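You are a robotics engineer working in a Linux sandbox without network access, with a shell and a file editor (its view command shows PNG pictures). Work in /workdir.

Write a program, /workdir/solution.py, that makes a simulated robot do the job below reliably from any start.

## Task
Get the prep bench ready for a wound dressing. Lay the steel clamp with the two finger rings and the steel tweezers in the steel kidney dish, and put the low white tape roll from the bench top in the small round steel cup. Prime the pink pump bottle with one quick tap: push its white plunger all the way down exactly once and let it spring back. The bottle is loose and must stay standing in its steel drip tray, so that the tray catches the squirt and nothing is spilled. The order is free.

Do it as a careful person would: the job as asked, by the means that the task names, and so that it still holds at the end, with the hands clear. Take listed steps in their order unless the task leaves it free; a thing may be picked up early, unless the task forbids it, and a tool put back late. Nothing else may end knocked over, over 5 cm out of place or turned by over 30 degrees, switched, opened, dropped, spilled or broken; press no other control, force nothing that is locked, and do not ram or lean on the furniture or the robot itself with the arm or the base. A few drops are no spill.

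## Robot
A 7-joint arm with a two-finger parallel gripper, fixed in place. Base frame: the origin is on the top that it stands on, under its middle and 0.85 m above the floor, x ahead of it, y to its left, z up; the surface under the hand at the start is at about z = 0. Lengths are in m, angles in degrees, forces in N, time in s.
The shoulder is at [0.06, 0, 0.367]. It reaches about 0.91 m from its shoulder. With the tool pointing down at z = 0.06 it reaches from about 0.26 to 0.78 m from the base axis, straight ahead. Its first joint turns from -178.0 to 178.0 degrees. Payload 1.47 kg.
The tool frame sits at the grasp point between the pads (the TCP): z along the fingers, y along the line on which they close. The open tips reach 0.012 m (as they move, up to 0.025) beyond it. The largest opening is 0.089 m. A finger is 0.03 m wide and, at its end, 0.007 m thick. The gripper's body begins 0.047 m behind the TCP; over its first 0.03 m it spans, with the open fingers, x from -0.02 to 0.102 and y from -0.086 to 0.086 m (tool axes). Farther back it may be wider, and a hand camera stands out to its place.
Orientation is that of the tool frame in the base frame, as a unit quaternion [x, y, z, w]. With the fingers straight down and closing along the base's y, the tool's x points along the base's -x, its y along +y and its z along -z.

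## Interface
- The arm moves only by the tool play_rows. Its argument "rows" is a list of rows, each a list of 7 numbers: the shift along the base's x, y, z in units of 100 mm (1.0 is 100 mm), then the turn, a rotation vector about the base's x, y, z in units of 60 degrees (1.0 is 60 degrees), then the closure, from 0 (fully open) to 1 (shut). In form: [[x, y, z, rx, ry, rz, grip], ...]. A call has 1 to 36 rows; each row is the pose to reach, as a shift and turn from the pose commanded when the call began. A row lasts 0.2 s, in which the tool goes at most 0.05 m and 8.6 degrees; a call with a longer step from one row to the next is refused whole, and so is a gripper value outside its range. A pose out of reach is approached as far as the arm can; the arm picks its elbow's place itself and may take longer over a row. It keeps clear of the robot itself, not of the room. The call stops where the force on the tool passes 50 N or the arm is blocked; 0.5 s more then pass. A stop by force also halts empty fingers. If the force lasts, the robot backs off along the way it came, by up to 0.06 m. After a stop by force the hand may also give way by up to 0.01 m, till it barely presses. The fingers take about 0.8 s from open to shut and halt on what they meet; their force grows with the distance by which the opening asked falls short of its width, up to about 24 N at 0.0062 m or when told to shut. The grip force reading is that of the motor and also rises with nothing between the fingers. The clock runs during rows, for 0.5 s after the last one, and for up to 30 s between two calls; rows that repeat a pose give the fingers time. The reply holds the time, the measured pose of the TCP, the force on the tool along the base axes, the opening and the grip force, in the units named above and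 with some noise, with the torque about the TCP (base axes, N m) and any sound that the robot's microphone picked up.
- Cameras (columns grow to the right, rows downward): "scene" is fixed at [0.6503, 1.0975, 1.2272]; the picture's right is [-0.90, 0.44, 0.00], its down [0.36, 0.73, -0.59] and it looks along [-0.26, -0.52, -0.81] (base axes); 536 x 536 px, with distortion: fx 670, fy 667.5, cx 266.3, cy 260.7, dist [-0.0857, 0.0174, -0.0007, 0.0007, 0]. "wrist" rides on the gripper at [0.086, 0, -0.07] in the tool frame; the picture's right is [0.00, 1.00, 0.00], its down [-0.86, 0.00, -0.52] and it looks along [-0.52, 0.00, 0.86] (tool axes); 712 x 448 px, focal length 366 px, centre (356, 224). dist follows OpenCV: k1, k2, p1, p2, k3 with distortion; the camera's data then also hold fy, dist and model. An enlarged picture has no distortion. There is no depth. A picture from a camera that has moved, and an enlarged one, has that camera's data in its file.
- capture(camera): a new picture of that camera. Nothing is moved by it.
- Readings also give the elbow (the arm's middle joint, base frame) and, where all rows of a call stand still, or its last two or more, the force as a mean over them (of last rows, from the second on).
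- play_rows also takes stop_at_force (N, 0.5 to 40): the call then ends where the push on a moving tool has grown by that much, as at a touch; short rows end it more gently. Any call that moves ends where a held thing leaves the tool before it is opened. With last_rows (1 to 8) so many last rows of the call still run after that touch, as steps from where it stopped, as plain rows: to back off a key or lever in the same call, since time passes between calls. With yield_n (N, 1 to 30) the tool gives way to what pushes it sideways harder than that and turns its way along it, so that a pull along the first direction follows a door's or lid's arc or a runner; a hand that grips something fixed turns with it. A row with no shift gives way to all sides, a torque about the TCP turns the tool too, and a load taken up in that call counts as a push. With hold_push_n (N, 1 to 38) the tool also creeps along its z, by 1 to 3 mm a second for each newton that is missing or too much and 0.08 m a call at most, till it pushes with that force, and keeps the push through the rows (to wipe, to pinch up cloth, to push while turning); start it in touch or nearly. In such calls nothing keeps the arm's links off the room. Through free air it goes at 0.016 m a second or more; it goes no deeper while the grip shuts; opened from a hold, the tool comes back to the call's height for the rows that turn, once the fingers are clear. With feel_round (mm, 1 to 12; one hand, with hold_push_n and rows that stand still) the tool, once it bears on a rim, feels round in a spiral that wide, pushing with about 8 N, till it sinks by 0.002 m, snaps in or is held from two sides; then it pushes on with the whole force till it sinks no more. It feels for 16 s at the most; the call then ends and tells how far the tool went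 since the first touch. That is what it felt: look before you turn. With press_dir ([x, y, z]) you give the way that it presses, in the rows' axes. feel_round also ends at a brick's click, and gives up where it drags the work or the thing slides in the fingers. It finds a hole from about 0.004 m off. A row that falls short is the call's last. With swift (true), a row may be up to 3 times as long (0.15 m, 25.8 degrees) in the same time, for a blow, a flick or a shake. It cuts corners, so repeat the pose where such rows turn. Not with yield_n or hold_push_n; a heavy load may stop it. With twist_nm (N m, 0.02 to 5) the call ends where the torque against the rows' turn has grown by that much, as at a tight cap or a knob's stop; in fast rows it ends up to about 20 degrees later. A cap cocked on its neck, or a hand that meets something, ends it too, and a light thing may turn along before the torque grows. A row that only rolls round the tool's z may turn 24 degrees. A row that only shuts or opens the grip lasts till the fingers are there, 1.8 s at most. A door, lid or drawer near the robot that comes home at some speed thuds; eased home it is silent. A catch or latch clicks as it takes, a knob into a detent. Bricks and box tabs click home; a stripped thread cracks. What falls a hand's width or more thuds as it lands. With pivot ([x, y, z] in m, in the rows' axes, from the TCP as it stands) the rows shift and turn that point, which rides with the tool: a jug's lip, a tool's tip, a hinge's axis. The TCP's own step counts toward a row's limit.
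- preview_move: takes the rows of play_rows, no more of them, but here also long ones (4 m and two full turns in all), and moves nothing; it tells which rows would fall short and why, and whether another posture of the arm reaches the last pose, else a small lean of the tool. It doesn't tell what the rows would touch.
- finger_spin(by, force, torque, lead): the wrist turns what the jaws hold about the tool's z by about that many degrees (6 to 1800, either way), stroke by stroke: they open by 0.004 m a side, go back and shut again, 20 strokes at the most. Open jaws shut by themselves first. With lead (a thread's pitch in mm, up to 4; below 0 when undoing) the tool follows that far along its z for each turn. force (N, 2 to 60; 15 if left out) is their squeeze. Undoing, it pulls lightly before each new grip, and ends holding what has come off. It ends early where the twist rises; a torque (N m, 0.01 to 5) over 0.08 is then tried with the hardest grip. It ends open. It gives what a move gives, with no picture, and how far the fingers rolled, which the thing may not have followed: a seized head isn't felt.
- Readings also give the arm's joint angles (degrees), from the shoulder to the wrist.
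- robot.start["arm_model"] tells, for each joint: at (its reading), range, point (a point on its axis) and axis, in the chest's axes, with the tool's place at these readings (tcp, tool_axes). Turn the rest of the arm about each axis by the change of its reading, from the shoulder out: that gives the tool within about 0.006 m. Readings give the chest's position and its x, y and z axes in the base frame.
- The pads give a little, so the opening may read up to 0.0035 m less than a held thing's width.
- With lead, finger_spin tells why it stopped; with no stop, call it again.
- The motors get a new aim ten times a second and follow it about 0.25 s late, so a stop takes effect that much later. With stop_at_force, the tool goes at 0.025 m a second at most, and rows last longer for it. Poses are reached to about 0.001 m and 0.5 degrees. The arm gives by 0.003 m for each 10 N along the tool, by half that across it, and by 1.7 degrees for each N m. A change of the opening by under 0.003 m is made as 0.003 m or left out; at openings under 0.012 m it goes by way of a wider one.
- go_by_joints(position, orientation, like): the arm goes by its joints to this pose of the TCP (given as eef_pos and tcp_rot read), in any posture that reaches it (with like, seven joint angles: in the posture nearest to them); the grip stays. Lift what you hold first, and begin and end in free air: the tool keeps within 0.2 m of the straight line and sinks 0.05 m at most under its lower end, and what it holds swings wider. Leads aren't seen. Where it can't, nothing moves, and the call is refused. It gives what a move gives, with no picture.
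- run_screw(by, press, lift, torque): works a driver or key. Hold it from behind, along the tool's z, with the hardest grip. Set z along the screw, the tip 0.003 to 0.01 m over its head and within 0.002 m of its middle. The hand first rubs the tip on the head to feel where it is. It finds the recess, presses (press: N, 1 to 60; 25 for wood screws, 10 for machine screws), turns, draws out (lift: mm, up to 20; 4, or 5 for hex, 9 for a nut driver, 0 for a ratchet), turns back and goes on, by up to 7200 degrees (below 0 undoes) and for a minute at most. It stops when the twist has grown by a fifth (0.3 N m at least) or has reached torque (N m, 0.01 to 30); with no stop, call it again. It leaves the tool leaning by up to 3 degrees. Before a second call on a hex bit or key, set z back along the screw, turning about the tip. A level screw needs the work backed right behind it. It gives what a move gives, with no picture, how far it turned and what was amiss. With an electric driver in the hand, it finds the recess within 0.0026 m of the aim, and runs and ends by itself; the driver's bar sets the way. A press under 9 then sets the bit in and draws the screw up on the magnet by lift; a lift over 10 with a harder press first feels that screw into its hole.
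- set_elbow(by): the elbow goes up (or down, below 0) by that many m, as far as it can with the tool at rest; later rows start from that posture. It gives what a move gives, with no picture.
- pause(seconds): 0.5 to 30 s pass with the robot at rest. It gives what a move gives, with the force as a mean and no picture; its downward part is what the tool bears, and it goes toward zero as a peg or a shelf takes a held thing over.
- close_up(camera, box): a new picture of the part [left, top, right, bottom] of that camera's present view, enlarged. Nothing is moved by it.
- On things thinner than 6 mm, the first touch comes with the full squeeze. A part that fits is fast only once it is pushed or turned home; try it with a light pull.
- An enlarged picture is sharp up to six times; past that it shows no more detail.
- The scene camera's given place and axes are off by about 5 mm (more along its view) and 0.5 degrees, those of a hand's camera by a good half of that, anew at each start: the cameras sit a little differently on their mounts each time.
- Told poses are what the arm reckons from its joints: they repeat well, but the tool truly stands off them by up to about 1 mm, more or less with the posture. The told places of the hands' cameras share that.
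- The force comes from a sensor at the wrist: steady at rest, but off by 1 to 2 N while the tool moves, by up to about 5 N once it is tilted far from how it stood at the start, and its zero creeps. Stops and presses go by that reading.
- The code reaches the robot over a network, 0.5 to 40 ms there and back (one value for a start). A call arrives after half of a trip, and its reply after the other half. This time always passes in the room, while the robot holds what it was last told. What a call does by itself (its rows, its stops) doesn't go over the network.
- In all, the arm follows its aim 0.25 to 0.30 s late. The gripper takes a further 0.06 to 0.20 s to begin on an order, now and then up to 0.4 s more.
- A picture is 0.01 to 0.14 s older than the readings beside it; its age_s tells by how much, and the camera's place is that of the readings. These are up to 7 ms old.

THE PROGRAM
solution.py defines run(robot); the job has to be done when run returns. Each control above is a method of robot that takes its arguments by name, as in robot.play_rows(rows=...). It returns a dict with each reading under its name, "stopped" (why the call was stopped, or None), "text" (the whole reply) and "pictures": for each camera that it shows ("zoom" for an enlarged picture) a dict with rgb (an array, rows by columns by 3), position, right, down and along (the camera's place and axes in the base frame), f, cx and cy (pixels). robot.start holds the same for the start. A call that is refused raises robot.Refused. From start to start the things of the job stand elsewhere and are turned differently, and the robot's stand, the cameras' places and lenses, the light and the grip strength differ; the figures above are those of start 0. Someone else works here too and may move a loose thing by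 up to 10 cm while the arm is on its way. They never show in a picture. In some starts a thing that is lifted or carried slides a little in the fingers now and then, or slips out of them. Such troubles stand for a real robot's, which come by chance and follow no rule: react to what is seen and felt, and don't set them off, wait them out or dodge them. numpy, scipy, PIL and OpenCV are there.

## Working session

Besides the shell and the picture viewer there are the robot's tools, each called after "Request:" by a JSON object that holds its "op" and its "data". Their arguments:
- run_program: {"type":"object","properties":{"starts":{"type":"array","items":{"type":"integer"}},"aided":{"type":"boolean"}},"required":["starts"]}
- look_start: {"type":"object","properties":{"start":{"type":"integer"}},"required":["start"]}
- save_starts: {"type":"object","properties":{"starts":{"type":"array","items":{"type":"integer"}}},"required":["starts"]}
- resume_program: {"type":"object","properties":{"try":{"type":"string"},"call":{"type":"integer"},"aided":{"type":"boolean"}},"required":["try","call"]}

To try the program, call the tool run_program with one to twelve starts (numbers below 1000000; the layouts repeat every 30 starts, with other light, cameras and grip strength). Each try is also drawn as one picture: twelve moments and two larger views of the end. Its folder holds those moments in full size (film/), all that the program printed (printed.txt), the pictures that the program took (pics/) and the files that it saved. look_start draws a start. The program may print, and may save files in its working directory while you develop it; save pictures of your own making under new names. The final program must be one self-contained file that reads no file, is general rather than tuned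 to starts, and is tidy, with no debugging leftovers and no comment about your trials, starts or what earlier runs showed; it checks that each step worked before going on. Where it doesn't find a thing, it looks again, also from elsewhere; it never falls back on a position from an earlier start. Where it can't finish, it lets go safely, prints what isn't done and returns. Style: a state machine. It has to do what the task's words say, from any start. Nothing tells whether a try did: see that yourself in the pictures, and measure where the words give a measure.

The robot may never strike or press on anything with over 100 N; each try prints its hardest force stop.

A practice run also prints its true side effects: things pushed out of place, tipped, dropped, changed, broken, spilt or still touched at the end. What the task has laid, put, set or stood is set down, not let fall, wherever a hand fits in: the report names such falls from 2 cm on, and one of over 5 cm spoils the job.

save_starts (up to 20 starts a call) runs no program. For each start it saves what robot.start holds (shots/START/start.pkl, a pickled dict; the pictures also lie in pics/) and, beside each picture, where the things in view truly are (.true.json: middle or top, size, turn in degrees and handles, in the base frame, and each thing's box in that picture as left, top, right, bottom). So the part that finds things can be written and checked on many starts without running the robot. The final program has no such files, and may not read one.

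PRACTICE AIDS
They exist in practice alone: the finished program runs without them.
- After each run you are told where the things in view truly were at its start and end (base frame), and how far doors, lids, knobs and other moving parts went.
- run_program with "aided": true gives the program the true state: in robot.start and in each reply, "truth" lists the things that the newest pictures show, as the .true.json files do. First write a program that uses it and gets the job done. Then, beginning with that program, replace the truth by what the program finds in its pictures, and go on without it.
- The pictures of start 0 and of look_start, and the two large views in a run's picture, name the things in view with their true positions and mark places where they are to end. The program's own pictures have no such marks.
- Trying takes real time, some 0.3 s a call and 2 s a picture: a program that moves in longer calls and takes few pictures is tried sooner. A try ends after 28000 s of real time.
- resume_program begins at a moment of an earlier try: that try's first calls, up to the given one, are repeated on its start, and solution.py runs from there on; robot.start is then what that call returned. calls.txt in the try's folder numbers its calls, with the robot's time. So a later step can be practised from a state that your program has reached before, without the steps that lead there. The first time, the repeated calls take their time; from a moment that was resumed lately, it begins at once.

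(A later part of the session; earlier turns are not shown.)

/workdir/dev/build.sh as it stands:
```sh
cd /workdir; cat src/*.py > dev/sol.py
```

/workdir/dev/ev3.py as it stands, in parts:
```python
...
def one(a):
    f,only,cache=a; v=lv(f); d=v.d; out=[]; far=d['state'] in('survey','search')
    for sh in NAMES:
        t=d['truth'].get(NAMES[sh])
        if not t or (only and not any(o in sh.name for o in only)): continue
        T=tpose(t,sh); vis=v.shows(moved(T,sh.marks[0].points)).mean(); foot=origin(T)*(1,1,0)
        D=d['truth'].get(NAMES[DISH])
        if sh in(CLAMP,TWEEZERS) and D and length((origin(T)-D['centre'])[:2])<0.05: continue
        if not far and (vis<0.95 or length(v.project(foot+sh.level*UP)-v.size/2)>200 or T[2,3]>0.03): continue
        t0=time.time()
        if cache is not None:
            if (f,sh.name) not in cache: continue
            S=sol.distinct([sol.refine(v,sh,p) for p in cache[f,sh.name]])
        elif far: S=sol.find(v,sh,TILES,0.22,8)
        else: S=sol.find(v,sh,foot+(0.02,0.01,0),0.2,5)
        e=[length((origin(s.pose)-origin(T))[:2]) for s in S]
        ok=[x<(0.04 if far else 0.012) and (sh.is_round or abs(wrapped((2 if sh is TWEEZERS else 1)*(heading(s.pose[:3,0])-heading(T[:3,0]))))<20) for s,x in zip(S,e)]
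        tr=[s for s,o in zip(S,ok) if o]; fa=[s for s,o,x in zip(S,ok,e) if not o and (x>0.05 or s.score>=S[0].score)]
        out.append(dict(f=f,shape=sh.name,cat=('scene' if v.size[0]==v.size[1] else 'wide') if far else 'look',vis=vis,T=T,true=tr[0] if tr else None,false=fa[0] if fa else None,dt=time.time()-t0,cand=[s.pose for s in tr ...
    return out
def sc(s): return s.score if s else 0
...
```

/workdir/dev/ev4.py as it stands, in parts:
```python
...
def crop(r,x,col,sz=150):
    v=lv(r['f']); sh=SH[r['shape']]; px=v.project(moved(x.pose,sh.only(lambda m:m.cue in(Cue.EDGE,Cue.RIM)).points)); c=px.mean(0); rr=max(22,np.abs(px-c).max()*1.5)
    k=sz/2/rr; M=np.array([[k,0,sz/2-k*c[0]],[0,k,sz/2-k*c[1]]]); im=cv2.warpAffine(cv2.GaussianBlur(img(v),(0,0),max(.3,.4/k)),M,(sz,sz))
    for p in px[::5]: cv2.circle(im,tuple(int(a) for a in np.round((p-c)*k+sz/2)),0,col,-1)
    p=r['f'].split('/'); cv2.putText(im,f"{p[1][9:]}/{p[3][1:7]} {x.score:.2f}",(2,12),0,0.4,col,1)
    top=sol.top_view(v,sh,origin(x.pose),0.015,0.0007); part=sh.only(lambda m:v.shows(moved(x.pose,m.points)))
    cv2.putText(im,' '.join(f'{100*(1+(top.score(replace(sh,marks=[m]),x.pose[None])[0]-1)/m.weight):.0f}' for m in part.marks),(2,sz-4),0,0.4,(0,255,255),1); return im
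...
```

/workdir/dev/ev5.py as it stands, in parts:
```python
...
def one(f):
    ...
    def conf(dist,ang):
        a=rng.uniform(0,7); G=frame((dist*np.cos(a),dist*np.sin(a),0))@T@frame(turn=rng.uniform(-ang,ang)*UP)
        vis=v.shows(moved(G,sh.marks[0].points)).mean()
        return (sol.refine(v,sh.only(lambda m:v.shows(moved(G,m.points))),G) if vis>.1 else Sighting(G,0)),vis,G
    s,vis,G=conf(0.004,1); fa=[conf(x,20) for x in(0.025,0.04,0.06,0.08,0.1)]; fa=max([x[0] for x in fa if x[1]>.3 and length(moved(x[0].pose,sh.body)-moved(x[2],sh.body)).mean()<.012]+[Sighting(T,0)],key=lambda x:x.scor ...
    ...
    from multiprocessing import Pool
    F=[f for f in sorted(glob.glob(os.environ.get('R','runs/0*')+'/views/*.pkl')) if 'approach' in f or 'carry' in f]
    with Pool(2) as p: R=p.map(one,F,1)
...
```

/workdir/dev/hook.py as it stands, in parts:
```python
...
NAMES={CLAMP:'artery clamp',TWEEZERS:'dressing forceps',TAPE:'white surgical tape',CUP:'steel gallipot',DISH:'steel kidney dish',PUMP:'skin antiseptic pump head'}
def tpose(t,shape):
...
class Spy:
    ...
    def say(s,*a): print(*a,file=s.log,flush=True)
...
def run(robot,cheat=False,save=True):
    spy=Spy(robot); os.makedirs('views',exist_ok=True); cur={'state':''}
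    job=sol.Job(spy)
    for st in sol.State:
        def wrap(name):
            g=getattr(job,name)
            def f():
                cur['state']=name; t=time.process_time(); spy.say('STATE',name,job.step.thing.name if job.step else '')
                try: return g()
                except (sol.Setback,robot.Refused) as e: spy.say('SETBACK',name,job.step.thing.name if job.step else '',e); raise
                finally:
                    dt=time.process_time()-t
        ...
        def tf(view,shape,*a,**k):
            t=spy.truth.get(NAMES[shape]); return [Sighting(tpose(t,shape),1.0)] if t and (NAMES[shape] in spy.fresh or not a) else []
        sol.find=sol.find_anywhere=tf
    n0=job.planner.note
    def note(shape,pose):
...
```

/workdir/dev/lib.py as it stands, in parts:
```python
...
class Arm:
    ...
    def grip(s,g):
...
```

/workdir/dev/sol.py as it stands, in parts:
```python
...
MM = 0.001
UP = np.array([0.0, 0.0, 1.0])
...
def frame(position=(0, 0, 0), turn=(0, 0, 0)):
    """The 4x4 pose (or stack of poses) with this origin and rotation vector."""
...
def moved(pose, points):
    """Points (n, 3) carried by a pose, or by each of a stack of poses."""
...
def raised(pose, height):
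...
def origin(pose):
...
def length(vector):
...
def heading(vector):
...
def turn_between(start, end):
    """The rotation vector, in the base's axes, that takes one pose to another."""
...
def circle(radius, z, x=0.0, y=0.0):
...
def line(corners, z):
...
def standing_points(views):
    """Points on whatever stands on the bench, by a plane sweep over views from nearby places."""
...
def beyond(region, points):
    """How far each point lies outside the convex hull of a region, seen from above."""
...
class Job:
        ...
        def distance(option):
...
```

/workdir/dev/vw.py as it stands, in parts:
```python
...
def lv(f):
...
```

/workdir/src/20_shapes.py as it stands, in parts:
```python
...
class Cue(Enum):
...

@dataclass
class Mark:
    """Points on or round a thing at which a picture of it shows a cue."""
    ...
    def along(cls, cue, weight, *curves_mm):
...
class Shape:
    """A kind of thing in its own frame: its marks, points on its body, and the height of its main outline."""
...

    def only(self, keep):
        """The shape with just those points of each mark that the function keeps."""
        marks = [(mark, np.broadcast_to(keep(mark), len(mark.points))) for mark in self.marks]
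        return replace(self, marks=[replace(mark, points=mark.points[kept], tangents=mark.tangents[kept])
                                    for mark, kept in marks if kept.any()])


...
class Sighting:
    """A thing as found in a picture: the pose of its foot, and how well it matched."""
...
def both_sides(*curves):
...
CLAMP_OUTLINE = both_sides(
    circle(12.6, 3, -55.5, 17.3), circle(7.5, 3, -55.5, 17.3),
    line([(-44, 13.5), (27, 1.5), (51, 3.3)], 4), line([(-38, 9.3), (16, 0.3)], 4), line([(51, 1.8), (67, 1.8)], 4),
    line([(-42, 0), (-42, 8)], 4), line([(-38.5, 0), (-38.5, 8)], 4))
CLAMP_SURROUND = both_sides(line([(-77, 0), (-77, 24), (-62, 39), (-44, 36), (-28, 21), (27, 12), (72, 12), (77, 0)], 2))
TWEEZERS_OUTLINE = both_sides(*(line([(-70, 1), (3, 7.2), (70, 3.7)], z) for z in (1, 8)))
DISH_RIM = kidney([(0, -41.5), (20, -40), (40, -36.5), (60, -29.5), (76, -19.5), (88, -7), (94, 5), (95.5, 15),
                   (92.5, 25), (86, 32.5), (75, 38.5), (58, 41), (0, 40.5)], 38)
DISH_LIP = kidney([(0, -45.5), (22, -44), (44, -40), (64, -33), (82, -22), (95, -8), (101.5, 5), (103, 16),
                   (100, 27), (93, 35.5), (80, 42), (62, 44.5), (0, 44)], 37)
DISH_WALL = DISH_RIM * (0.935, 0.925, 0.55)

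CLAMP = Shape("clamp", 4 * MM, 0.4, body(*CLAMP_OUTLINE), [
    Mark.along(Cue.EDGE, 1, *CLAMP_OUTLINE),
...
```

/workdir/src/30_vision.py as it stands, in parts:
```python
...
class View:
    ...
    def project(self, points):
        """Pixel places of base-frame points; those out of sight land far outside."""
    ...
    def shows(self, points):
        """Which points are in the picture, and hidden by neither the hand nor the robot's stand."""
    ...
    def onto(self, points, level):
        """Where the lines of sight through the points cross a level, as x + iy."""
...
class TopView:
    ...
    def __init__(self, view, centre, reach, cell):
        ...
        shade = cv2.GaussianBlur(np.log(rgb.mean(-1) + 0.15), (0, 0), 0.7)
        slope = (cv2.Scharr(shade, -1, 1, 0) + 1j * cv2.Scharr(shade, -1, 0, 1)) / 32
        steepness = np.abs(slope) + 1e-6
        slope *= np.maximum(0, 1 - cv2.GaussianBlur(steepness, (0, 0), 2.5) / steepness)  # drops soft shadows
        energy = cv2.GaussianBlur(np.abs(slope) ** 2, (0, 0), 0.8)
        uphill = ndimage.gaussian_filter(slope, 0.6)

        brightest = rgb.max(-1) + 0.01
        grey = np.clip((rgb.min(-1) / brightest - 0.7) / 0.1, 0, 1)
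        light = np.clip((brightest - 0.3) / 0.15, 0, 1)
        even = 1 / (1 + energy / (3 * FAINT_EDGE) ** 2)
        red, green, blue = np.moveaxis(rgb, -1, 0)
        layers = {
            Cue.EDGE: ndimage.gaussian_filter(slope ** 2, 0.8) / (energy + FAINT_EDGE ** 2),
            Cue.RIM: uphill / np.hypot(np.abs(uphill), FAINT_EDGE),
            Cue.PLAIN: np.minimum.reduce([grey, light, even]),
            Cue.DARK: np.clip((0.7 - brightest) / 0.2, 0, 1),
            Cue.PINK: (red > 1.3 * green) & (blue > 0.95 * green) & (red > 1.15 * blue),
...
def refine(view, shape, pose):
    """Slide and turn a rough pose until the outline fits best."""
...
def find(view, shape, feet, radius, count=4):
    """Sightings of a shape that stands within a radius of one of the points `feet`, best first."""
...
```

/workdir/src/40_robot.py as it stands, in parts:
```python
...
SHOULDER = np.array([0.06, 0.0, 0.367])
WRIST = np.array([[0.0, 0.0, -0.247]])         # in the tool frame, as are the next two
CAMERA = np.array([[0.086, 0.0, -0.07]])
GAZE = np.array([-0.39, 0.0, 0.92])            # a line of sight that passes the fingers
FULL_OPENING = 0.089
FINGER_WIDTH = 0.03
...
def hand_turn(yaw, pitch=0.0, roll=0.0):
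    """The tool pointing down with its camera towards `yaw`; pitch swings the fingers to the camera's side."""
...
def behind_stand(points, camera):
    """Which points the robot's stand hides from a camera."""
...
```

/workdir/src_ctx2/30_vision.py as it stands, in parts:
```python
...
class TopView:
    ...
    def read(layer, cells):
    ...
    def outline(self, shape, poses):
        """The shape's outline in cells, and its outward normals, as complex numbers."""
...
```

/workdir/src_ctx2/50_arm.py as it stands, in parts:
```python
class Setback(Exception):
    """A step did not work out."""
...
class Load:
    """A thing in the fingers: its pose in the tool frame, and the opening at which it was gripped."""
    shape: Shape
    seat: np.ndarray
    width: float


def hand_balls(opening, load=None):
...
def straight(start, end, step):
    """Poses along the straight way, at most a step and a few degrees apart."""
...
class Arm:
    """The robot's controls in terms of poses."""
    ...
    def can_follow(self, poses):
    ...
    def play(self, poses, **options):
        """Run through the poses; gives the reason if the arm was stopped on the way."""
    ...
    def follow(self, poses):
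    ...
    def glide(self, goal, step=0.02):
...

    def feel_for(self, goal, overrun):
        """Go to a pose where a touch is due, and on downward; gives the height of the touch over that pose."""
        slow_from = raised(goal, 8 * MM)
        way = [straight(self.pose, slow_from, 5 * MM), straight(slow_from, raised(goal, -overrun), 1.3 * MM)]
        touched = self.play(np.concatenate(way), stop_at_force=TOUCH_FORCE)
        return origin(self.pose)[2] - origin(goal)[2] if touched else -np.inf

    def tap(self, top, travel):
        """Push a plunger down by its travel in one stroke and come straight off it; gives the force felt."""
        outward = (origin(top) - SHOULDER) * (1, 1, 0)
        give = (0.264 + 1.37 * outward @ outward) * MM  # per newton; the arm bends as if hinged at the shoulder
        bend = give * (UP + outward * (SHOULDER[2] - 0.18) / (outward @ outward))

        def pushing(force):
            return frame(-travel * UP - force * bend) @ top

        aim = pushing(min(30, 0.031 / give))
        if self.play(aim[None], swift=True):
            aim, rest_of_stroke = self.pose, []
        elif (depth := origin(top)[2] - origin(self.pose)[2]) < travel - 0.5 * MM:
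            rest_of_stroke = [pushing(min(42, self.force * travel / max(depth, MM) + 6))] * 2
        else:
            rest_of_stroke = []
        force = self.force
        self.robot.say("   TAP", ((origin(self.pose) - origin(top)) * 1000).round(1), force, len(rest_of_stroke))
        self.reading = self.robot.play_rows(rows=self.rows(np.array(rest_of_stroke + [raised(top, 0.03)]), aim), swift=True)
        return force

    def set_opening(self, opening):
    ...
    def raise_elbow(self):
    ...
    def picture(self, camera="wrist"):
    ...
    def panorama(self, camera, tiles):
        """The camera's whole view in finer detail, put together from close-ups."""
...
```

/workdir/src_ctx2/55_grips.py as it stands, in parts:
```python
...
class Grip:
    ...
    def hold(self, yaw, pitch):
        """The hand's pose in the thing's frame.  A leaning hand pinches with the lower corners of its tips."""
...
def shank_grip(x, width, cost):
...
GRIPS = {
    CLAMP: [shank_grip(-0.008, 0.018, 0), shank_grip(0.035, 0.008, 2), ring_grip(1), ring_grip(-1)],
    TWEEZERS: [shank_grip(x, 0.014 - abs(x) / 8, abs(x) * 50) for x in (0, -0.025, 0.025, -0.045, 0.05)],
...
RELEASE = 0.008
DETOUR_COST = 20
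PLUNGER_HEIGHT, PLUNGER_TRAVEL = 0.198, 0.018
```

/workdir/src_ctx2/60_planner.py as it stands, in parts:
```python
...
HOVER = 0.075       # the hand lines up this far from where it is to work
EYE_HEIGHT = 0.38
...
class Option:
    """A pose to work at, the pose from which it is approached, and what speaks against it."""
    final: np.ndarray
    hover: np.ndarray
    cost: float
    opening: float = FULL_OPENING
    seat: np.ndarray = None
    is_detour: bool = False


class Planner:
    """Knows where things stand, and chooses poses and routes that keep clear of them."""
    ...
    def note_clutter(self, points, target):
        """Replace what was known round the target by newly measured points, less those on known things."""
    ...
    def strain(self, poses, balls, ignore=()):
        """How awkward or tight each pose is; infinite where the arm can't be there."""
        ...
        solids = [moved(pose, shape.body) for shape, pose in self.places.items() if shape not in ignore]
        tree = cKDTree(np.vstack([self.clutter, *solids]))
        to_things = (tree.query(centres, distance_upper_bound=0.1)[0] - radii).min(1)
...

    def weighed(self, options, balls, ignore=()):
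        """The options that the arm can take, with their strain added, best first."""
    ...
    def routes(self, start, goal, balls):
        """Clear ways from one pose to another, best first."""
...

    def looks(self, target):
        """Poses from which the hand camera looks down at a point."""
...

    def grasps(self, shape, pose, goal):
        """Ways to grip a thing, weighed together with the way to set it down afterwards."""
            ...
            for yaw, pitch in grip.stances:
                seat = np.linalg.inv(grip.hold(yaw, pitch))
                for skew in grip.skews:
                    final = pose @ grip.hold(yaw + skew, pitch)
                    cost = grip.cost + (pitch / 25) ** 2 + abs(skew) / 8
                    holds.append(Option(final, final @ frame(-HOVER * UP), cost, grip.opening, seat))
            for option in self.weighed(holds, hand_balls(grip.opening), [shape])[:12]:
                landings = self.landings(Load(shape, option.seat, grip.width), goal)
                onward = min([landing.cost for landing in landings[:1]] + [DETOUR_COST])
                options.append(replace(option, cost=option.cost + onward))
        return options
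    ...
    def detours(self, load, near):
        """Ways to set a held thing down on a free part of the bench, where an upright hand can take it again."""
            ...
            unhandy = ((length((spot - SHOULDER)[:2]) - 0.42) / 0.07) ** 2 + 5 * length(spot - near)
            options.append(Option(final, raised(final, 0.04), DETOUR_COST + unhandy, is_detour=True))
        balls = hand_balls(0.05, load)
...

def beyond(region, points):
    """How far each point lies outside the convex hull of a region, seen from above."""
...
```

View /workdir/dev/a.png

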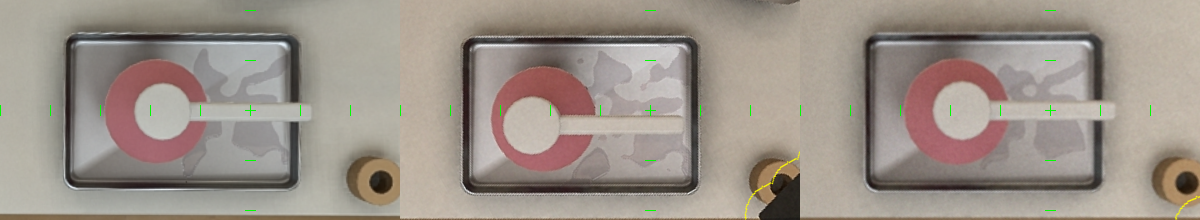

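```bash
cd /workdir && python3 - <<'E'
p='/workdir/src/20_shapes.py'; s=open(p).read()
a=s.index('    def only(self, keep):'); b=s.index('@dataclass\nclass Sighting')
s=s[:a]+'''    def outline(self, keep=slice(None)):
        """The shape as known by its bare edges alone, or by some of their points."""
        edges = np.hstack([(mark.points, mark.tangents) for mark in self.marks if mark.cue in (Cue.EDGE, Cue.RIM)])
        return replace(self, marks=[Mark(Cue.EDGE, 1, *edges[:, keep])])


'''+s[b:]
a=s.index('CLAMP = Shape(')
s=s[:a].rstrip()+'''
PUMP_SPOUT = both_sides(line([(22, 5.5), (100, 5.5)], 190))
DRIP_TRAY = both_sides(line([(-86, 0), (-86, 79), (151, 79), (151, 0)], 22))

CLAMP = Shape(
    "clamp", level=4 * MM, good=0.42, body=body(*CLAMP_OUTLINE),
    marks=[Mark.along(Cue.EDGE, 1, *CLAMP_OUTLINE),
           Mark.along(Cue.PLAIN, 0.5, *CLAMP_SURROUND)])
TWEEZERS = Shape(
    "tweezers", level=5 * MM, good=0.38, body=body(*TWEEZERS_OUTLINE),
    marks=[Mark.along(Cue.EDGE, 0.8, *TWEEZERS_OUTLINE),
           Mark.along(Cue.EDGE, 0.2, *both_sides(line([(-70, 1), (-60, 1.9)], 5), line([(60, 4.2), (70, 3.7)], 5))),
           Mark.along(Cue.PLAIN, 1, *both_sides(line([(-79, 0), (-77, 10), (3, 18), (77, 13), (79, 0)], 3)))])
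TAPE = Shape(
    "white tape roll", level=25 * MM, good=0.55, body=body(circle(24, 0), circle(24, 25), circle(12, 25)), is_round=True,
    marks=[Mark.along(Cue.EDGE, 0.5, circle(23.6, 24.5)),
           Mark.along(Cue.RIM, 0.5, circle(12, 25)),
           Mark.along(Cue.PLAIN, 1, circle(18, 25))])
CUP = Shape(
    "steel cup", level=43 * MM, good=0.55, body=body(circle(35.3, 43), circle(31, 20)), is_round=True,
    marks=[Mark.along(Cue.EDGE, 0.7, circle(35, 43)),
           Mark.along(Cue.RIM, 0.2, circle(34.3, 43)),
           Mark.along(Cue.DARK, 0.3, circle(30, 43)),
           Mark.along(Cue.PLAIN, 0.3, circle(50, 30))])
DISH = Shape(
    "kidney dish", level=38 * MM, good=0.35, body=body(DISH_LIP, DISH_RIM, DISH_WALL),
    marks=[Mark.along(Cue.EDGE, 0.6, DISH_LIP, DISH_RIM),
           Mark.along(Cue.RIM, 0.3, DISH_RIM),
           Mark.along(Cue.DARK, 0.3, DISH_RIM * (0.96, 0.9, 1)),
           Mark.along(Cue.PLAIN, 0.4, DISH_LIP * (1.15, 1.35, 0.7))])
PUMP = Shape(
    "pump bottle", level=196 * MM, good=0.35,
    body=body(*(circle(43, z) for z in range(10, 140, 15)), circle(18.5, 196), *PUMP_SPOUT, *DRIP_TRAY),
    marks=[Mark.along(Cue.EDGE, 0.7, circle(18.5, 196)),
           Mark.along(Cue.EDGE, 0.3, *PUMP_SPOUT),
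           Mark.along(Cue.EDGE, 0.1, circle(43, 115)),
           Mark.along(Cue.PLAIN, 0.5, circle(9, 198)),
           Mark.along(Cue.PINK, 0.5, circle(33, 120))])


'''
open(p,'w').write(s)
p='/workdir/src/30_vision.py'; s=open(p).read()
s=s.replace('- 0.7) / 0.1, 0, 1)','- 0.78) / 0.08, 0, 1)').replace('(brightest - 0.3) / 0.15','(brightest - 0.4) / 0.15')
s+='''def confirm(view, shape, pose):
    """The pose as put right by the visible part of the outline, or None if the thing isn't there."""
    points = shape.outline().points
    seen = view.shows(moved(pose, points))
    if seen.mean() < 0.1:
        return pose
    sighting = refine(view, shape.outline(seen), pose)
    strayed = length(moved(sighting.pose - pose, points[seen])).mean()
    SAY("   confirm", shape.name, round(seen.mean(), 2), round(sighting.score, 2), round(strayed * 1000, 1))
    if sighting.score < 0.5 or strayed > 0.012:
        return None
    return sighting.pose if seen.mean() > 0.45 else pose


def overlaps(view, points, others):
    """Whether most of the points are seen within the outline of the other points, or just beside it."""
    flat, region = (view.onto(some, 0)[:, None].view(float) for some in (points, others))
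    return np.mean(beyond(region, flat) < 0.008) > 0.6


def lies_in(view, shape, goal, goal_pose):
    """Whether the thing is seen lying within the walls of its goal."""
    walls = moved(goal_pose, goal.body[goal.body[:, 2] < 0.03])
    sightings = find(view, shape.outline(), origin(goal_pose) + 5 * MM * UP, 0.03, count=6)
    SAY("   lies_in", shape.name, [(round(s.score, 2), round(beyond(walls[:, :2], moved(s.pose, shape.body)).max() * 1000)) for s in sightings])
    return [s for s in sightings if beyond(walls[:, :2], moved(s.pose, shape.body)).max() < 4 * MM]


def SAY(*a): pass


'''
open(p,'w').write(s)
E
sed -i "s/sh.only(lambda m:m.cue in(Cue.EDGE,Cue.RIM)).points/sh.outline().points/; s/part=sh.only(lambda m:v.shows(moved(x.pose,m.points)))/part=sh/" dev/ev4.py
python3 - <<'E'
p='/workdir/dev/ev5.py'; s=open(p).read()
s=s.replace("vis=v.shows(moved(G,sh.marks[0].points)).mean()","seen=v.shows(moved(G,sh.outline().points)); vis=seen.mean()").replace("sh.only(lambda m:v.shows(moved(G,m.points)))","sh.outline(seen)").replace("'carry' in f","'carry' in f or 'aim' in f or 'set_down' in f or '_tap' in f").replace("x[1]>.3","x[1]>.1")
open(p,'w').write(s)
p='/workdir/dev/ev3.py'; s=open(p).read()
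s=s.replace("        e=[length((origin(s.pose)-origin(T))[:2]) for s in S]\n","""        if sh is TWEEZERS: S=[s for s in S if not any(sol.overlaps(v,moved(s.pose,sh.body),moved(tpose(d['truth'][NAMES[o]],o),o.body[o.body[:,2]<0.05])) for o in(CLAMP,DISH,PUMP))]
        e=[length((origin(s.pose)-origin(T))[:2]) for s in S]\n""").replace("TILES,0.22,8","TILES,0.22,16").replace("0.2,5)","0.2,10)")
open(p,'w').write(s)
E
cat > dev/ev6.py <<'E'
"""lies_in on looks"""
from vw import *
def one(f):
    v=lv(f); d=v.d; out=[]
    for sh,g in((TWEEZERS,DISH),(CLAMP,DISH),(TAPE,CUP)):
        G=tpose(d['truth'][NAMES[g]],g); G[2,3]=0; T=tpose(d['truth'][NAMES[sh]],sh)
        if length(v.project(origin(G))-v.size/2)>90 or d['load']: continue
        G=sol.refine(v,g,G).pose; S=sol.lies_in(v,sh,g,G); pos=length((origin(T)-origin(G))[:2])<0.04
        both=sh is TWEEZERS and length((np.array(d['truth'][NAMES[CLAMP]]['centre'])-origin(G))[:2])<0.04
        b=S[0] if S else None
        out.append(dict(f=f,shape=sh.name,cat='under' if both else 'top',pos=pos,T=T,true=b if pos else Sighting(T,9),false=None if pos else b))
    return out
if __name__=='__main__':
    from multiprocessing import Pool
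    F=[]
    for r in sorted(glob.glob(os.environ.get('R','runs/0*'))):
        A=sorted(glob.glob(r+'/views/*.pkl')); F+=[f for f in A if 'inspect' in f][::3]+[f for f in A if 'finish' in f or ('check' in f and r>'runs/014')]
    with Pool(2) as p: R=sum(p.map(one,F,1),[])
    pickle.dump(R,open('dev/res_in.pkl','wb')); sc=lambda s:round(float(s.score),2) if s else 0
    for k in sorted({(r['shape'],r['cat']) for r in R}):
        g=[r for r in R if (r['shape'],r['cat'])==k]; print(k,'pos',sorted(sc(r['true']) for r in g if r['pos'])[:12],'neg',sorted(sc(r['false']) for r in g if not r['pos'])[::-1][:6])
E
sh dev/build.sh; python3 dev/ev3.py near sweep; python3 dev/ev3.py far cached; python3 dev/ev5.py; python3 dev/ev6.py
```

```text
clamp     look  n=29 true 0.35 0.42 0.54 0.62 med 0.72 | false 0.35 0.32 0.31 | err 2.8 8.9 0.9s
kidney di look  n=45 true 0.60 0.71 0.73 0.75 med 0.88 | false 0.23 0.21 0.13 | err 2.8 4.7 1.9s
pump bott look  n= 5 true 0.74 0.77 0.78 0.79 med 0.78 | false -0.00 -0.01 -0.02 | err 2.0 3.3 1.1s
steel cup look  n=45 true 0.73 0.74 0.79 0.83 med 0.94 | false 0.45 0.43 0.39 | err 2.6 5.7 0.3s
tweezers  look  n=15 true 0.48 0.53 0.57 0.60 med 0.71 | false 0.53 0.49 0.35 | err 2.6 6.0 0.9s
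white tap look  n=58 true 0.82 0.83 0.83 0.85 med 0.94 | false 0.45 0.36 0.35 | err 2.4 6.7 0.2s
clamp     scene n=14 true 0.62 0.62 0.63 0.64 med 0.72 | false 0.39 0.37 0.36 | err 10.2 21.3 0.3s
clamp     wide  n= 7 true 0.59 0.61 0.69 0.73 med 0.73 | false 0.36 0.36 0.35 | err 3.6 5.3 0.3s
kidney di scene n=14 true 0.43 0.50 0.55 0.55 med 0.59 | false 0.32 0.32 0.30 | err 7.7 22.8 0.6s
kidney di wide  n= 7 true 0.55 0.74 0.74 0.83 med 0.83 | false 0.21 0.20 0.19 | err 4.3 7.8 0.5s
pump bott scene n=14 true 0.46 0.47 0.49 0.54 med 0.59 | false -0.06 -0.07 -0.09 | err 6.3 16.6 0.4s
pump bott wide  n= 6 true 0.35 0.54 0.55 0.56 med 0.55 | false -0.08 -0.09 -0.09 | err 7.9 10.0 0.3s
steel cup scene n=14 true 0.64 0.66 0.74 0.76 med 0.85 | false 0.47 0.38 0.37 | err 7.9 23.0 0.2s
steel cup wide  n= 4 true 0.77 0.78 0.81 0.87 med 0.80 | false 0.60 0.41 0.35 | err 1.9 4.2 0.1s
tweezers  scene n=14 true 0.52 0.56 0.63 0.66 med 0.74 | false 0.67 0.66 0.64 | err 9.3 20.8 0.3s
tweezers  wide  n= 8 true 0.63 0.66 0.73 0.74 med 0.78 | false 0.67 0.59 0.44 | err 4.6 12.9 0.2s
white tap scene n=14 true 0.89 0.89 0.91 0.93 med 0.94 | false 0.43 0.42 0.42 | err 7.0 20.1 0.1s
white tap wide  n=13 true 0.77 0.92 0.92 0.92 med 0.95 | false 0.35 0.33 0.32 | err 2.6 7.3 0.1s
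clamp score/vis 0.58/1.0 0.60/1.0 0.62/0.7 0.62/1.0 0.63/1.0 0.66/1.0 false [0.45 0.33 0.31 0.28] minvis [0.66 0.83 0.93 0.95] 
    1:2,-2 0:-1,1 2:2,-1 3:5,-4 4:-1,-1 4:-1,-1 5:-2,-1 6:-2,-1 8:-0,-2 9:3,2 9:3,3 9:3,3 11:-2,-2 12:-3,3 13:-0,-1 16:3,1 16:3,1 16:5,1 16:2,3 17:-3,3
tweezers score/vis 0.68/1.0 0.79/1.0 0.82/1.0 0.86/1.0 0.87/1.0 0.87/1.0 false [0.24 0.19 0.09 0.05] minvis [1. 1. 1. 1.] 
    1:1,0 0:-5,1 2:-2,1 2:-1,1 3:0,-1 4:-2,-3 5:-3,-1 6:-3,2 8:-1,1 9:-0,3 11:-3,-1 12:-2,2 13:-1,1 16:-1,2 17:-4,3
white tape roll score/vis 0.72/1.0 0.74/1.0 0.76/1.0 0.76/1.0 0.82/1.0 0.83/1.0 false [0.41 0.15 0.15 0.15] minvis [1. 1. 1. 1.] 
    1:-0,1 0:-2,0 2:1,1 3:1,-1 4:-1,-2 5:-0,-2 6:0,2 8:2,-1 9:2,3 11:-1,-1 12:-1,2 12:-0,1 13:-1,1 13:0,0 16:1,2 17:0,3
steel cup score/vis 0.89/0.6 0.89/0.7 0.90/0.6 0.92/0.6 0.93/0.6 0.93/0.6 false [0.19 0.18 0.18 0.15] minvis [0.52 0.54 0.56 0.56] 
    1:1,-1 0:0,1 2:2,0 3:1,-1 4:-0,-2 5:-1,-1 6:-1,2 8:1,-1 9:1,2 11:0,-2 12:-2,0 13:1,2 16:2,1 17:-1,2
kidney dish score/vis 0.00/0.1 0.77/0.4 0.84/0.5 0.85/0.6 0.85/0.6 0.86/0.6 false [0.65 0.64 0.59 0.42] minvis [0.06 0.18 0.26 0.36] 
    1:3,1 1:2,2 0:-4,2 0:-0,-1 0:-1,1 2:-1,-1 2:-2,-2 3:-1,-3 3:0,1 4:-4,-1 4:-3,-0 5:-2,-0 5:-4,-2 6:-2,2 6:-1,3 8:-4,1 8:-3,0 9:-0,2 9:-1,2 11:-3,-1 11:-2,-0 12:-3,1 12:-1,4 13:0,-1 13:1,-1 16:-2,0 17:-0,2 17:1,2
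pump bottle score/vis 0.76/0.3 0.79/0.3 0.79/0.3 0.79/0.3 0.79/0.3 0.80/0.3 false [0.4  0.39 0.37 0.37] minvis [0.25 0.25 0.25 0.25] 
    1:0,0 1:-0,1 0:-1,0 0:-2,-0 2:0,-1 2:-0,-1 3:-1,-2 3:-0,-2 4:-1,-1 4:-1,-1 5:-2,-2 5:-1,-2 6:-1,2 6:-1,2 8:2,-1 8:2,-2 9:1,2 9:1,2 11:-2,-2 11:-2,-2 12:-1,1 12:-1,1 13:-2,1 13:-2,1 16:0,1 16:-0,1 17:-1,2 17:-2,2
('clamp', 'top') pos [0.81, 0.84, 0.85, 0.86] neg [0.36, 0.34, 0.32, 0.32, 0.31, 0.31]
('tweezers', 'top') pos [0.63, 0.68, 0.71, 0.71, 0.71, 0.72, 0.74, 0.76, 0.79, 0.79, 0.8, 0.8] neg [0, 0, 0, 0, 0, 0]
('tweezers', 'under') pos [0.6, 0.67, 0.7, 0.71] neg []
('white tape roll', 'top') pos [0.95, 0.96, 0.96, 0.96, 0.96] neg [0.65, 0.63, 0.62, 0.61, 0.61, 0.61]
```

```bash
cd /workdir && python3 - <<'E'
p='/workdir/src/20_shapes.py'; s=open(p).read()
s=s.replace('"pump bottle", level=196 * MM, good=0.35','"pump bottle", level=196 * MM, good=0.3')
open(p,'w').write(s)

p='/workdir/src/30_vision.py'; s=open(p).read()
s=s[:s.index('def lies_in')]+'''def lies_in(view, shape, goal, goal_pose):
    """Whether the thing is seen lying within the walls of its goal."""
    walls = moved(goal_pose, goal.body[goal.body[:, 2] < 0.03])[:, :2]
    sightings = find(view, shape if shape.is_round else shape.outline(), origin(goal_pose) + 5 * MM * UP, 0.03, 6)
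    SAY("   lies_in", shape.name, [(round(s.score, 2), round(beyond(walls, moved(s.pose, shape.body)).max() * 1000)) for s in sightings[:3]])
    return any(sighting.score > shape.good + 0.05 and beyond(walls, moved(sighting.pose, shape.body)).max() < 4 * MM
               for sighting in sightings)


def likeliest(sightings_by_view, refuted):
    """The pose with the most support over all views, less for each time that nothing was found there."""
    def support(pose):
        def is_near(other):
            return length(origin(other - pose)) < 0.035
        scores = [max([0] + [s.score for s in sightings if is_near(s.pose)]) for sightings in sightings_by_view]
        return sum(score ** 2 for score in scores) / 3 ** sum(map(is_near, refuted))

    return max((s.pose for sightings in sightings_by_view for s in sightings), key=support, default=None)


def SAY(*a): pass


'''
open(p,'w').write(s)

p='/workdir/src/40_robot.py'; s=open(p).read()
s=s.replace('''GAZE = np.array([-0.39, 0.0, 0.92])            # a line of sight that passes the fingers
''','''GAZE = np.array([[-0.39, 0.0, 0.92]])          # a line of sight that passes the fingers
SIDE_GAZES = np.array([[-0.36, -0.45, 0.82], [-0.36, 0.45, 0.82]])  # these also pass what the fingers hold
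''').replace('as are the next two','as are the next three')
open(p,'w').write(s)

p='/workdir/src/50_arm.py'; s=open(p).read()
s=s.replace('''    seat: np.ndarray
    width: float
''','''    seat: np.ndarray
    width: float
    setbacks: int = 0
''').replace('self.robot.say(','SAY(')
s=s.replace('''    def feel_for(self''','''    def back_off(self):
        """Draw the hand back along its fingers, or straight up if it holds something."""
        self.play(straight(self.pose, raised(self.pose, 0.06) if self.load else self.pose @ frame(-0.06 * UP), 0.02))

    def feel_for(self''')
open(p,'w').write(s)

p='/workdir/src/55_grips.py'; s=open(p).read()
s=s.replace('shank_grip(-0.008, 0.018, 0)','shank_grip(-0.014, 0.019, 0)')
open(p,'w').write(s)

p='/workdir/src/60_planner.py'; s=open(p).read()
s=s.replace('''    seat: np.ndarray = None
    is_detour: bool = False
''','''    load: Load = None
''')
a=s.index('    def looks('); b=s.index('    def grasps(')
s=s[:a]+'''    def looks(self, points, load):
        """Poses from which the hand camera looks down at the points, past the stand and the hand's load."""
        target = points.mean(0)
        yaws, pitches = np.meshgrid(heading(target - SHOULDER) + np.arange(-150, 151, 30), np.arange(-30, 71, 10))
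        options = []
        for turn in hand_turn(yaws.ravel(), pitches.ravel()):
            for gaze in moved(turn, SIDE_GAZES if load else GAZE):
                camera = target + gaze * (EYE_HEIGHT - target[2] / 2) / gaze[2]
                pose = frame(camera) @ turn @ frame(-CAMERA[0])
                options.append(Option(pose, pose, 15 * (1 + gaze[2]) + 20 * behind_stand(points[::8], camera).mean()))
        return self.weighed(options, hand_balls(FULL_OPENING, load))

'''+s[b:]
s=s.replace('''    def grasps(self, shape, pose, goal):''','''    def grasps(self, shape, goal):''')
s=s.replace('''                seat = np.linalg.inv(grip.hold(yaw, pitch))
''','''                load = Load(shape, np.linalg.inv(grip.hold(yaw, pitch)), grip.width)
''').replace('final = pose @ grip.hold(yaw + skew, pitch)','final = self.places[shape] @ grip.hold(yaw + skew, pitch)').replace('cost, grip.opening, seat))','cost, grip.opening, load))')
s=s.replace('''                landings = self.landings(Load(shape, option.seat, grip.width), goal)
                onward = min([landing.cost for landing in landings[:1]] + [DETOUR_COST])
''','''                onward = min([landing.cost for landing in self.landings(option.load, goal)] + [DETOUR_COST])
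''')
s=s.replace('DETOUR_COST + unhandy, is_detour=True))','unhandy))')
s=s.replace('''def beyond(region''','''def distance(pose, other):
    """How far apart two poses of the hand are, with the turn between them counted as a length."""
    return length(origin(pose - other)) + length(turn_between(pose, other)) * 1.5 * MM


def beyond(region''')
s=s.replace('''    def looks(self''','''    def vantage(self, number):
        """One of a series of patches of the bench round the known things, from over which to search."""
        middle = np.append(self.open_sky.mean(0), 0) if not self.places else np.mean(
            [origin(pose) for pose in self.places.values()], axis=0)
        spots = np.vstack([middle, middle + circle(0.15, 0)])
        spots = spots[beyond(self.open_sky, spots) == 0]
        return spots[17 * number % len(spots)] + circle(0.1, 0)

    def looks(self''')
s=s.replace("tree = cKDTree(np.vstack([self.clutter, *solids]))","tree = cKDTree(np.vstack([self.clutter, *solids]))")
open(p,'w').write(s)
E
cat > src/70_job.py <<'E'
# ---------------------------------------------------------------- the job

BENCH_TILES = np.array(list(itertools.product(np.arange(-0.3, 1, 0.3), np.arange(-0.9, 1, 0.3), [0])))
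MAX_SETBACKS = 6
EMPTY = 1.5 * MM  # fingers that shut closer than this hold nothing


class State(Enum):
    SURVEY = auto()      # find things anywhere, in both cameras
    CHOOSE = auto()      # pick the step to work on
    SEARCH = auto()      # move the hand camera to a new place for another survey
    INSPECT = auto()     # measure the step's things, and what stands round them, from above
    APPROACH = auto()
    GRASP = auto()
    CARRY = auto()
    SET_DOWN = auto()
    CHECK = auto()       # see that the thing lies in its goal
    AIM = auto()
    TAP = auto()
    CHECK_PUMP = auto()  # see that the bottle stands as before
    RECOVER = auto()
    PUT_ASIDE = auto()   # set a thing that can't be brought to its goal down on the bench
    FINISH = auto()
    END = auto()


@dataclass
class Step:
    """A part of the job.  It is done once it has passed a check, and checked again when all else is done."""
    words: str
    thing: Shape
    goal: Shape = None
    next_state: State = State.INSPECT
    checks: int = 0
    setbacks: int = 0
    trouble: str = "its turn did not come"


class Job:
    """The state machine.  Each state has a method of its name, which gives the next state or raises a Setback."""

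    def __init__(self, robot):
        self.robot, self.arm, self.planner = robot, Arm(robot), Planner(robot.start)
        self.places = self.planner.places
        self.steps = [Step("lay the tweezers in the kidney dish", TWEEZERS, DISH),
                      Step("lay the clamp in the kidney dish", CLAMP, DISH),
                      Step("put the white tape roll in the steel cup", TAPE, CUP),
                      Step("prime the pump bottle", PUMP)]
        self.step = self.steps[0]
        self.wanted = [PUMP, DISH, CUP, TAPE, CLAMP, TWEEZERS]
        self.refuted = {shape: [] for shape in self.wanted}  # poses at which a thing was looked for in vain
        self.unlucky = []                                    # poses of the hand that led to a setback
        self.plan = Option(self.arm.pose, self.arm.pose, 0)
        self.searches = 0
        self.pump_before_tap = None

    def run(self):
        state = State.SURVEY
        while state is not State.END:
            try:
                state = getattr(self, state.name.lower())()
            except (Setback, self.robot.Refused) as setback:
                self.step.setbacks += 1
                self.step.trouble = str(setback)
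                self.unlucky.append(self.plan.final)
                state = State.FINISH if self.step.setbacks > MAX_SETBACKS + 2 else State.RECOVER

    # Seeing

    def sightings(self, view, shape, feet, radius, count=8):
        """Good sightings, best first.  The long edges of other things can pass for the tweezers, so those are left out."""
        lookalikes = [moved(pose, other.body[other.body[:, 2] < 0.05]) for other, pose in self.places.items()
                      if shape is TWEEZERS and other is not TWEEZERS]
        return [sighting for sighting in find(view, shape, feet, radius, count) if sighting.score > shape.good
                and not any(overlaps(view, moved(sighting.pose, shape.body), points) for points in lookalikes)]

    def spot(self, view, shape):
        """Bring a thing's place up to date from a view; tells whether it is seen at or near that place."""
        found = self.sightings(view, shape, origin(self.places[shape]), 0.16)
        SAY("   spot", shape.name, [round(s.score, 2) for s in found[:3]])
        pose = confirm(view, shape, found[0].pose if found else self.places[shape])
        if pose is not None:
            self.planner.note(shape, pose)
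        return pose is not None

    def look_at(self, shape):
        """Find a thing from above, and give the view; if it isn't there, its place is forgotten."""
        self.arm.raise_elbow()
        self.head_for(self.planner.looks(moved(self.places[shape], shape.points), self.arm.load))
        view = self.arm.picture()
        if not self.spot(view, shape):
            self.refuted[shape].append(self.places.pop(shape))
            raise Setback(f"the {shape.name} is not where it was thought to be")
        return view

    def make_sure_of(self, shape):
        if confirm(self.arm.picture(), shape, self.places[shape]) is None:
            raise Setback(f"the {shape.name} has been moved")

    # Moving

    def head_for(self, options):
        """Go to the hover of the best option that can be reached, and make it the plan; gives the distance gone."""
        arm, start = self.arm, self.arm.pose

        def cost(option):
            bad_luck = sum(distance(option.final, pose) < 0.025 for pose in self.unlucky)
            return option.cost + 2 * np.sqrt(distance(start, option.hover)) + 3 * bad_luck

        for option in sorted(options, key=cost)[:12]:
            for route in self.planner.routes(start, option.hover, arm.balls)[:2]:
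                if arm.can_follow(np.concatenate([route, straight(option.hover, option.final, 0.04)])):
                    self.plan = option
                    if not arm.load:
                        arm.opening = option.opening
                    arm.follow(route)
                    return distance(start, option.hover)
        raise Setback("the place is out of reach, or there is no clear way to it")

    def line_up(self, shape, options):
        """Hover by a thing, and correct the hand's pose by what its camera shows until little is left to correct."""
        self.head_for(options())
        for _ in range(4):
            if not self.spot(self.arm.picture(), shape):
                raise Setback(f"the {shape.name} has been moved")
            if self.head_for(options()) < 0.02:
                return
        raise Setback(f"the hand could not be lined up with the {shape.name}")

    def let_go(self):
        arm = self.arm
        arm.play(raised(arm.pose, 1.5 * MM)[None])
        arm.set_opening(max(arm.width, arm.load.width) + RELEASE)
        arm.load = None
        arm.glide(raised(arm.pose, HOVER), 0.015)

    def note_load_below(self):
        held = self.arm.pose @ self.arm.load.seat
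        self.planner.note(self.arm.load.shape, frame(origin(held) * (1, 1, 0), heading(held[:3, 0]) * UP))

    # The states

    def survey(self):
        views = [self.arm.panorama("wrist", 2), self.arm.panorama("scene", 3)]
        for shape in self.wanted:
            if shape not in self.places:
                sightings = [self.sightings(view, shape, BENCH_TILES, 0.22, 16) for view in views]
                SAY("   survey", shape.name, [[round(s.score, 2) for s in found[:3]] for found in sightings])
                if (pose := likeliest(sightings, self.refuted[shape])) is not None:
                    self.planner.note(shape, pose)
        return State.CHOOSE

    def choose(self):
        load = self.arm.load
        if load and (load.setbacks > 2 or self.step.setbacks >= MAX_SETBACKS):
            return State.PUT_ASIDE
        if not load:
            open_steps = [step for step in self.steps if step.checks < 2 and step.setbacks < MAX_SETBACKS]
            if not open_steps:
                return State.FINISH
            self.step = min(open_steps, key=lambda step: (step.checks, step.setbacks // 3))
        step = self.step
        needs_thing = not step.goal or (step.next_state is State.INSPECT and not load)
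        self.wanted = [step.goal] * bool(step.goal) + [step.thing] * needs_thing
        return step.next_state if all(shape in self.places for shape in self.wanted) else State.SEARCH

    def search(self):
        missing = next(shape for shape in self.wanted if shape not in self.places)
        self.step.setbacks += 1
        self.step.trouble = f"the {missing.name} is nowhere to be seen"
        self.head_for(self.planner.looks(self.planner.vantage(self.searches), self.arm.load))
        self.searches += 1
        return State.SURVEY

    def inspect(self):
        for shape in self.wanted:
            views = [self.look_at(shape)]
            target = origin(self.places[shape])
            for turn in (135, -135):
                aside = frame(turn=(heading(target - SHOULDER) + turn) * UP)[:3, 0] * 0.03
                self.arm.glide(frame(aside) @ self.plan.final, 0.045)
                views.append(self.arm.picture())
            self.planner.note_clutter(standing_points(views), target)
        return State.CARRY if self.arm.load else State.APPROACH if self.step.goal else State.AIM

    def approach(self):
        self.line_up(self.step.thing, lambda: self.planner.grasps(self.step.thing, self.step.goal))
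        return State.GRASP

    def grasp(self):
        thing, arm, plan = self.step.thing, self.arm, self.plan
        height = arm.feel_for(plan.final, 0 if thing is TAPE else 6 * MM)
        SAY("   TOUCH", round(height * 1000, 1))
        if height > 3 * MM:
            raise Setback(f"the fingers met something on their way down to the {thing.name}")
        if thing is not TAPE:
            arm.glide(raised(arm.pose, 1.8 * MM))
        arm.set_opening(0)
        SAY("   WIDTH", arm.width)
        if arm.width < EMPTY or abs(arm.width - plan.load.width) > 9 * MM:
            arm.set_opening(min(arm.width + RELEASE, plan.opening))
            raise Setback(f"the fingers did not get hold of the {thing.name}")
        arm.load = replace(plan.load, width=arm.width)
        del self.places[thing]
        arm.glide(plan.hover, 0.015)
        return State.CARRY

    def carry(self):
        def landings():
            return self.planner.landings(self.arm.load, self.step.goal)

        if not landings():
            self.step.trouble = f"the hand can't bring it into the {self.step.goal.name}"
            return State.PUT_ASIDE
        self.line_up(self.step.goal, landings)
        return State.SET_DOWN

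    def set_down(self):
        goal = self.step.goal
        overrun, too_early = (1 * MM, 8 * MM) if goal is CUP else (8 * MM, 25 * MM)
        height = self.arm.feel_for(self.plan.final, overrun)
        SAY("   TOUCH", round(height * 1000, 1))
        if height > too_early:
            raise Setback(f"the {self.step.thing.name} did not go down into the {goal.name}")
        self.make_sure_of(goal)
        self.step.next_state = State.CHECK
        self.let_go()
        return State.CHECK

    def check(self):
        step = self.step
        view = self.look_at(step.goal)
        if not lies_in(view, step.thing, step.goal, self.places[step.goal]):
            strays = self.sightings(view, step.thing, origin(self.places[step.goal]), 0.2)
            if strays:
                self.planner.note(step.thing, strays[0].pose)
            if strays or not step.checks:  # once seen in its goal, a thing may since have been covered by another
                step.next_state, step.checks = State.INSPECT, 0
                raise Setback(f"the {step.thing.name} is not seen in the {step.goal.name}")
        self.places.pop(step.thing, None)
        step.checks += 1
        return State.CHOOSE

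    def aim(self):
        self.line_up(PUMP, self.planner.taps)
        self.arm.glide(raised(self.plan.final, 4 * MM))
        self.make_sure_of(PUMP)
        return State.TAP

    def tap(self):
        self.pump_before_tap = self.places[PUMP]
        self.step.next_state = State.CHECK_PUMP  # the plunger is not pushed again, unless it was missed altogether
        if self.arm.tap(self.plan.final, PLUNGER_TRAVEL + 1 * MM) < 1.5:
            self.step.next_state = State.INSPECT
            raise Setback("the fingers missed the plunger")
        self.arm.glide(self.plan.hover)
        return State.CHECK_PUMP

    def check_pump(self):
        self.look_at(PUMP)
        if length(origin(self.places[PUMP] - self.pump_before_tap)) > 0.03:
            raise Setback("the bottle has shifted from its place in the tray")
        self.step.checks += 1
        return State.CHOOSE

    def recover(self):
        arm, step = self.arm, self.step
        if arm.load:
            arm.load.setbacks += 1
            arm.set_opening(0)
            if arm.width < EMPTY:
                self.note_load_below()
                arm.load = None
                if step.goal in self.places and length(origin(self.places[step.thing] - self.places[step.goal])) < 0.1:
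                    step.next_state = State.CHECK
        if origin(arm.pose)[2] < 0.27:
            arm.back_off()
        return State.CHOOSE

    def put_aside(self):
        arm = self.arm
        self.step.setbacks += 1
        try:
            self.head_for(self.planner.detours(arm.load, origin(arm.pose)))
        except Setback:
            if arm.width < EMPTY:
                raise
        arm.feel_for(raised(arm.pose, -origin(arm.pose @ arm.load.seat)[2]), 8 * MM)
        self.note_load_below()
        self.let_go()
        return State.CHOOSE

    def finish(self):
        for step in self.steps:
            print(f"Done: {step.words}." if step.checks else f"NOT done: {step.words}; {step.trouble}.")
        return State.END


def run(robot):
    Job(robot).run()
E
python3 - <<'E'
p='/workdir/dev/hook.py'; s=open(p).read()
s=s.replace("    job=sol.Job(spy)\n","    job=sol.Job(spy); sol.SAY=lambda *a:spy.say(*[str(x).replace('np.float64','') for x in a])\n")
s=s.replace("""            t=spy.truth.get(NAMES[shape]); return [Sighting(tpose(t,shape),1.0)] if t and (NAMES[shape] in spy.fresh or not a) else []
        sol.find=sol.find_anywhere=tf""","""            t=spy.truth.get(NAMES[shape]); return [Sighting(tpose(t,shape),1.0)] if t else []
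        sol.find=tf; sol.confirm=lambda v,s,p:p; sol.lies_in=lambda *a:True""")
open(p,'w').write(s)
E
sh dev/build.sh; time python3 dev/fake.py 0 7 9 15 16 18; python3 dev/ev4.py near 4 tweez
```

```text
multiprocessing.pool.RemoteTraceback: 
"""
Traceback (most recent call last):
  File "/workdir/dev/fake.py", line 37, in one
    with contextlib.redirect_stdout(o): hook.run(f,cheat=True,save=False)
                                        ~~~~~~~~^^^^^^^^^^^^^^^^^^^^^^^^^
  File "/workdir/dev/hook.py", line 48, in run
    wrap(st.name.lower())
    ~~~~^^^^^^^^^^^^^^^^^
  File "/workdir/dev/hook.py", line 38, in wrap
    g=getattr(job,name)
AttributeError: 'Job' object has no attribute 'end'
"""

The above exception was the direct cause of the following exception:

Traceback (most recent call last):
  File "/workdir/dev/fake.py", line 42, in <module>
    for o in p.imap(one,[int(a) for a in sys.argv[1:]]): print(o,flush=True)
             ~~~~~~^^^^^^^^^^^^^^^^^^^^^^^^^^^^^^^^^^^^
AttributeError: 'Job' object has no attribute 'end'

real	0m0.555s
user	0m0.482s
sys	0m0.060s
```

View /workdir/dev/a.png

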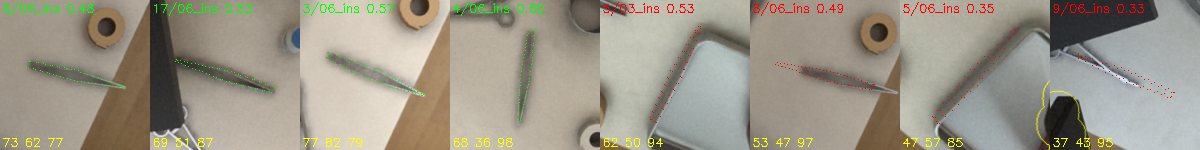

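```bash
cd /workdir && python3 - <<'E'
p='/workdir/src/20_shapes.py'; s=open(p).read()
s=s.replace("DRIP_TRAY = both_sides(line([(-86, 0), (-86, 79), (151, 79), (151, 0)], 22))","DRIP_TRAY = both_sides(*(line([(-86, 0), (-86, 79), (151, 79), (151, 0)], z) for z in (0, 22)))")
s=s.replace("Mark.along(Cue.PLAIN, 1, *both_sides(line([(-79, 0)","Mark.along(Cue.PLAIN, 0.7, *both_sides(line([(-79, 0)").replace('good=0.38','good=0.4')
open(p,'w').write(s)
p='/workdir/src/70_job.py'; s=open(p).read()
s=s.replace("pose = confirm(view, shape, found[0].pose if found else self.places[shape])","pose = refine(view, shape.outline(), found[0].pose).pose if found else confirm(view, shape, self.places[shape])")
open(p,'w').write(s)
p='/workdir/dev/hook.py'; s=open(p).read()
s=s.replace("        wrap(st.name.lower())","        if st.name!='END': wrap(st.name.lower())")
open(p,'w').write(s)
E
sh dev/build.sh; python3 dev/ev3.py near sweep tweez; time python3 dev/fake.py 0 7 9 15 16 18
```

```text
tweezers  look  n=15 true 0.55 0.56 0.61 0.63 med 0.71 | false 0.36 0.35 0.34 | err 2.6 10.0 1.0s
0 grasps 3 t=168 Done: lay the tweezers in the kidney dish.|Done: lay the clamp in the kidney dish.|Done: put the white tape roll in the steel cup.|Done: prime the pump bottle.
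7 grasps 1 t=162 Done: lay the tweezers in the kidney dish.|NOT done: lay the clamp in the kidney dish; the place is out of reach, or there is no clear way to it.|NOT done: put the white tape roll in the steel cup; the place is out of reach, or there is no clear way to it.|Done: prime the pump bottle.
9 grasps 3 t=147 Done: lay the tweezers in the kidney dish.|Done: lay the clamp in the kidney dish.|Done: put the white tape roll in the steel cup.|Done: prime the pump bottle.
15 grasps 0 t=198 NOT done: lay the tweezers in the kidney dish; the place is out of reach, or there is no clear way to it.|NOT done: lay the clamp in the kidney dish; the place is out of reach, or there is no clear way to it.|NOT done: put the white tape roll in the steel cup; the place is out of reach, or there is 
16 grasps 3 t=141 Done: lay the tweezers in the kidney dish.|Done: lay the clamp in the kidney dish.|Done: put the white tape roll in the steel cup.|Done: prime the pump bottle.
18 grasps 3 t=134 Done: lay the tweezers in the kidney dish.|Done: lay the clamp in the kidney dish.|Done: put the white tape roll in the steel cup.|Done: prime the pump bottle.
real	0m35.290s
user	0m59.838s
sys	0m0.376s
```

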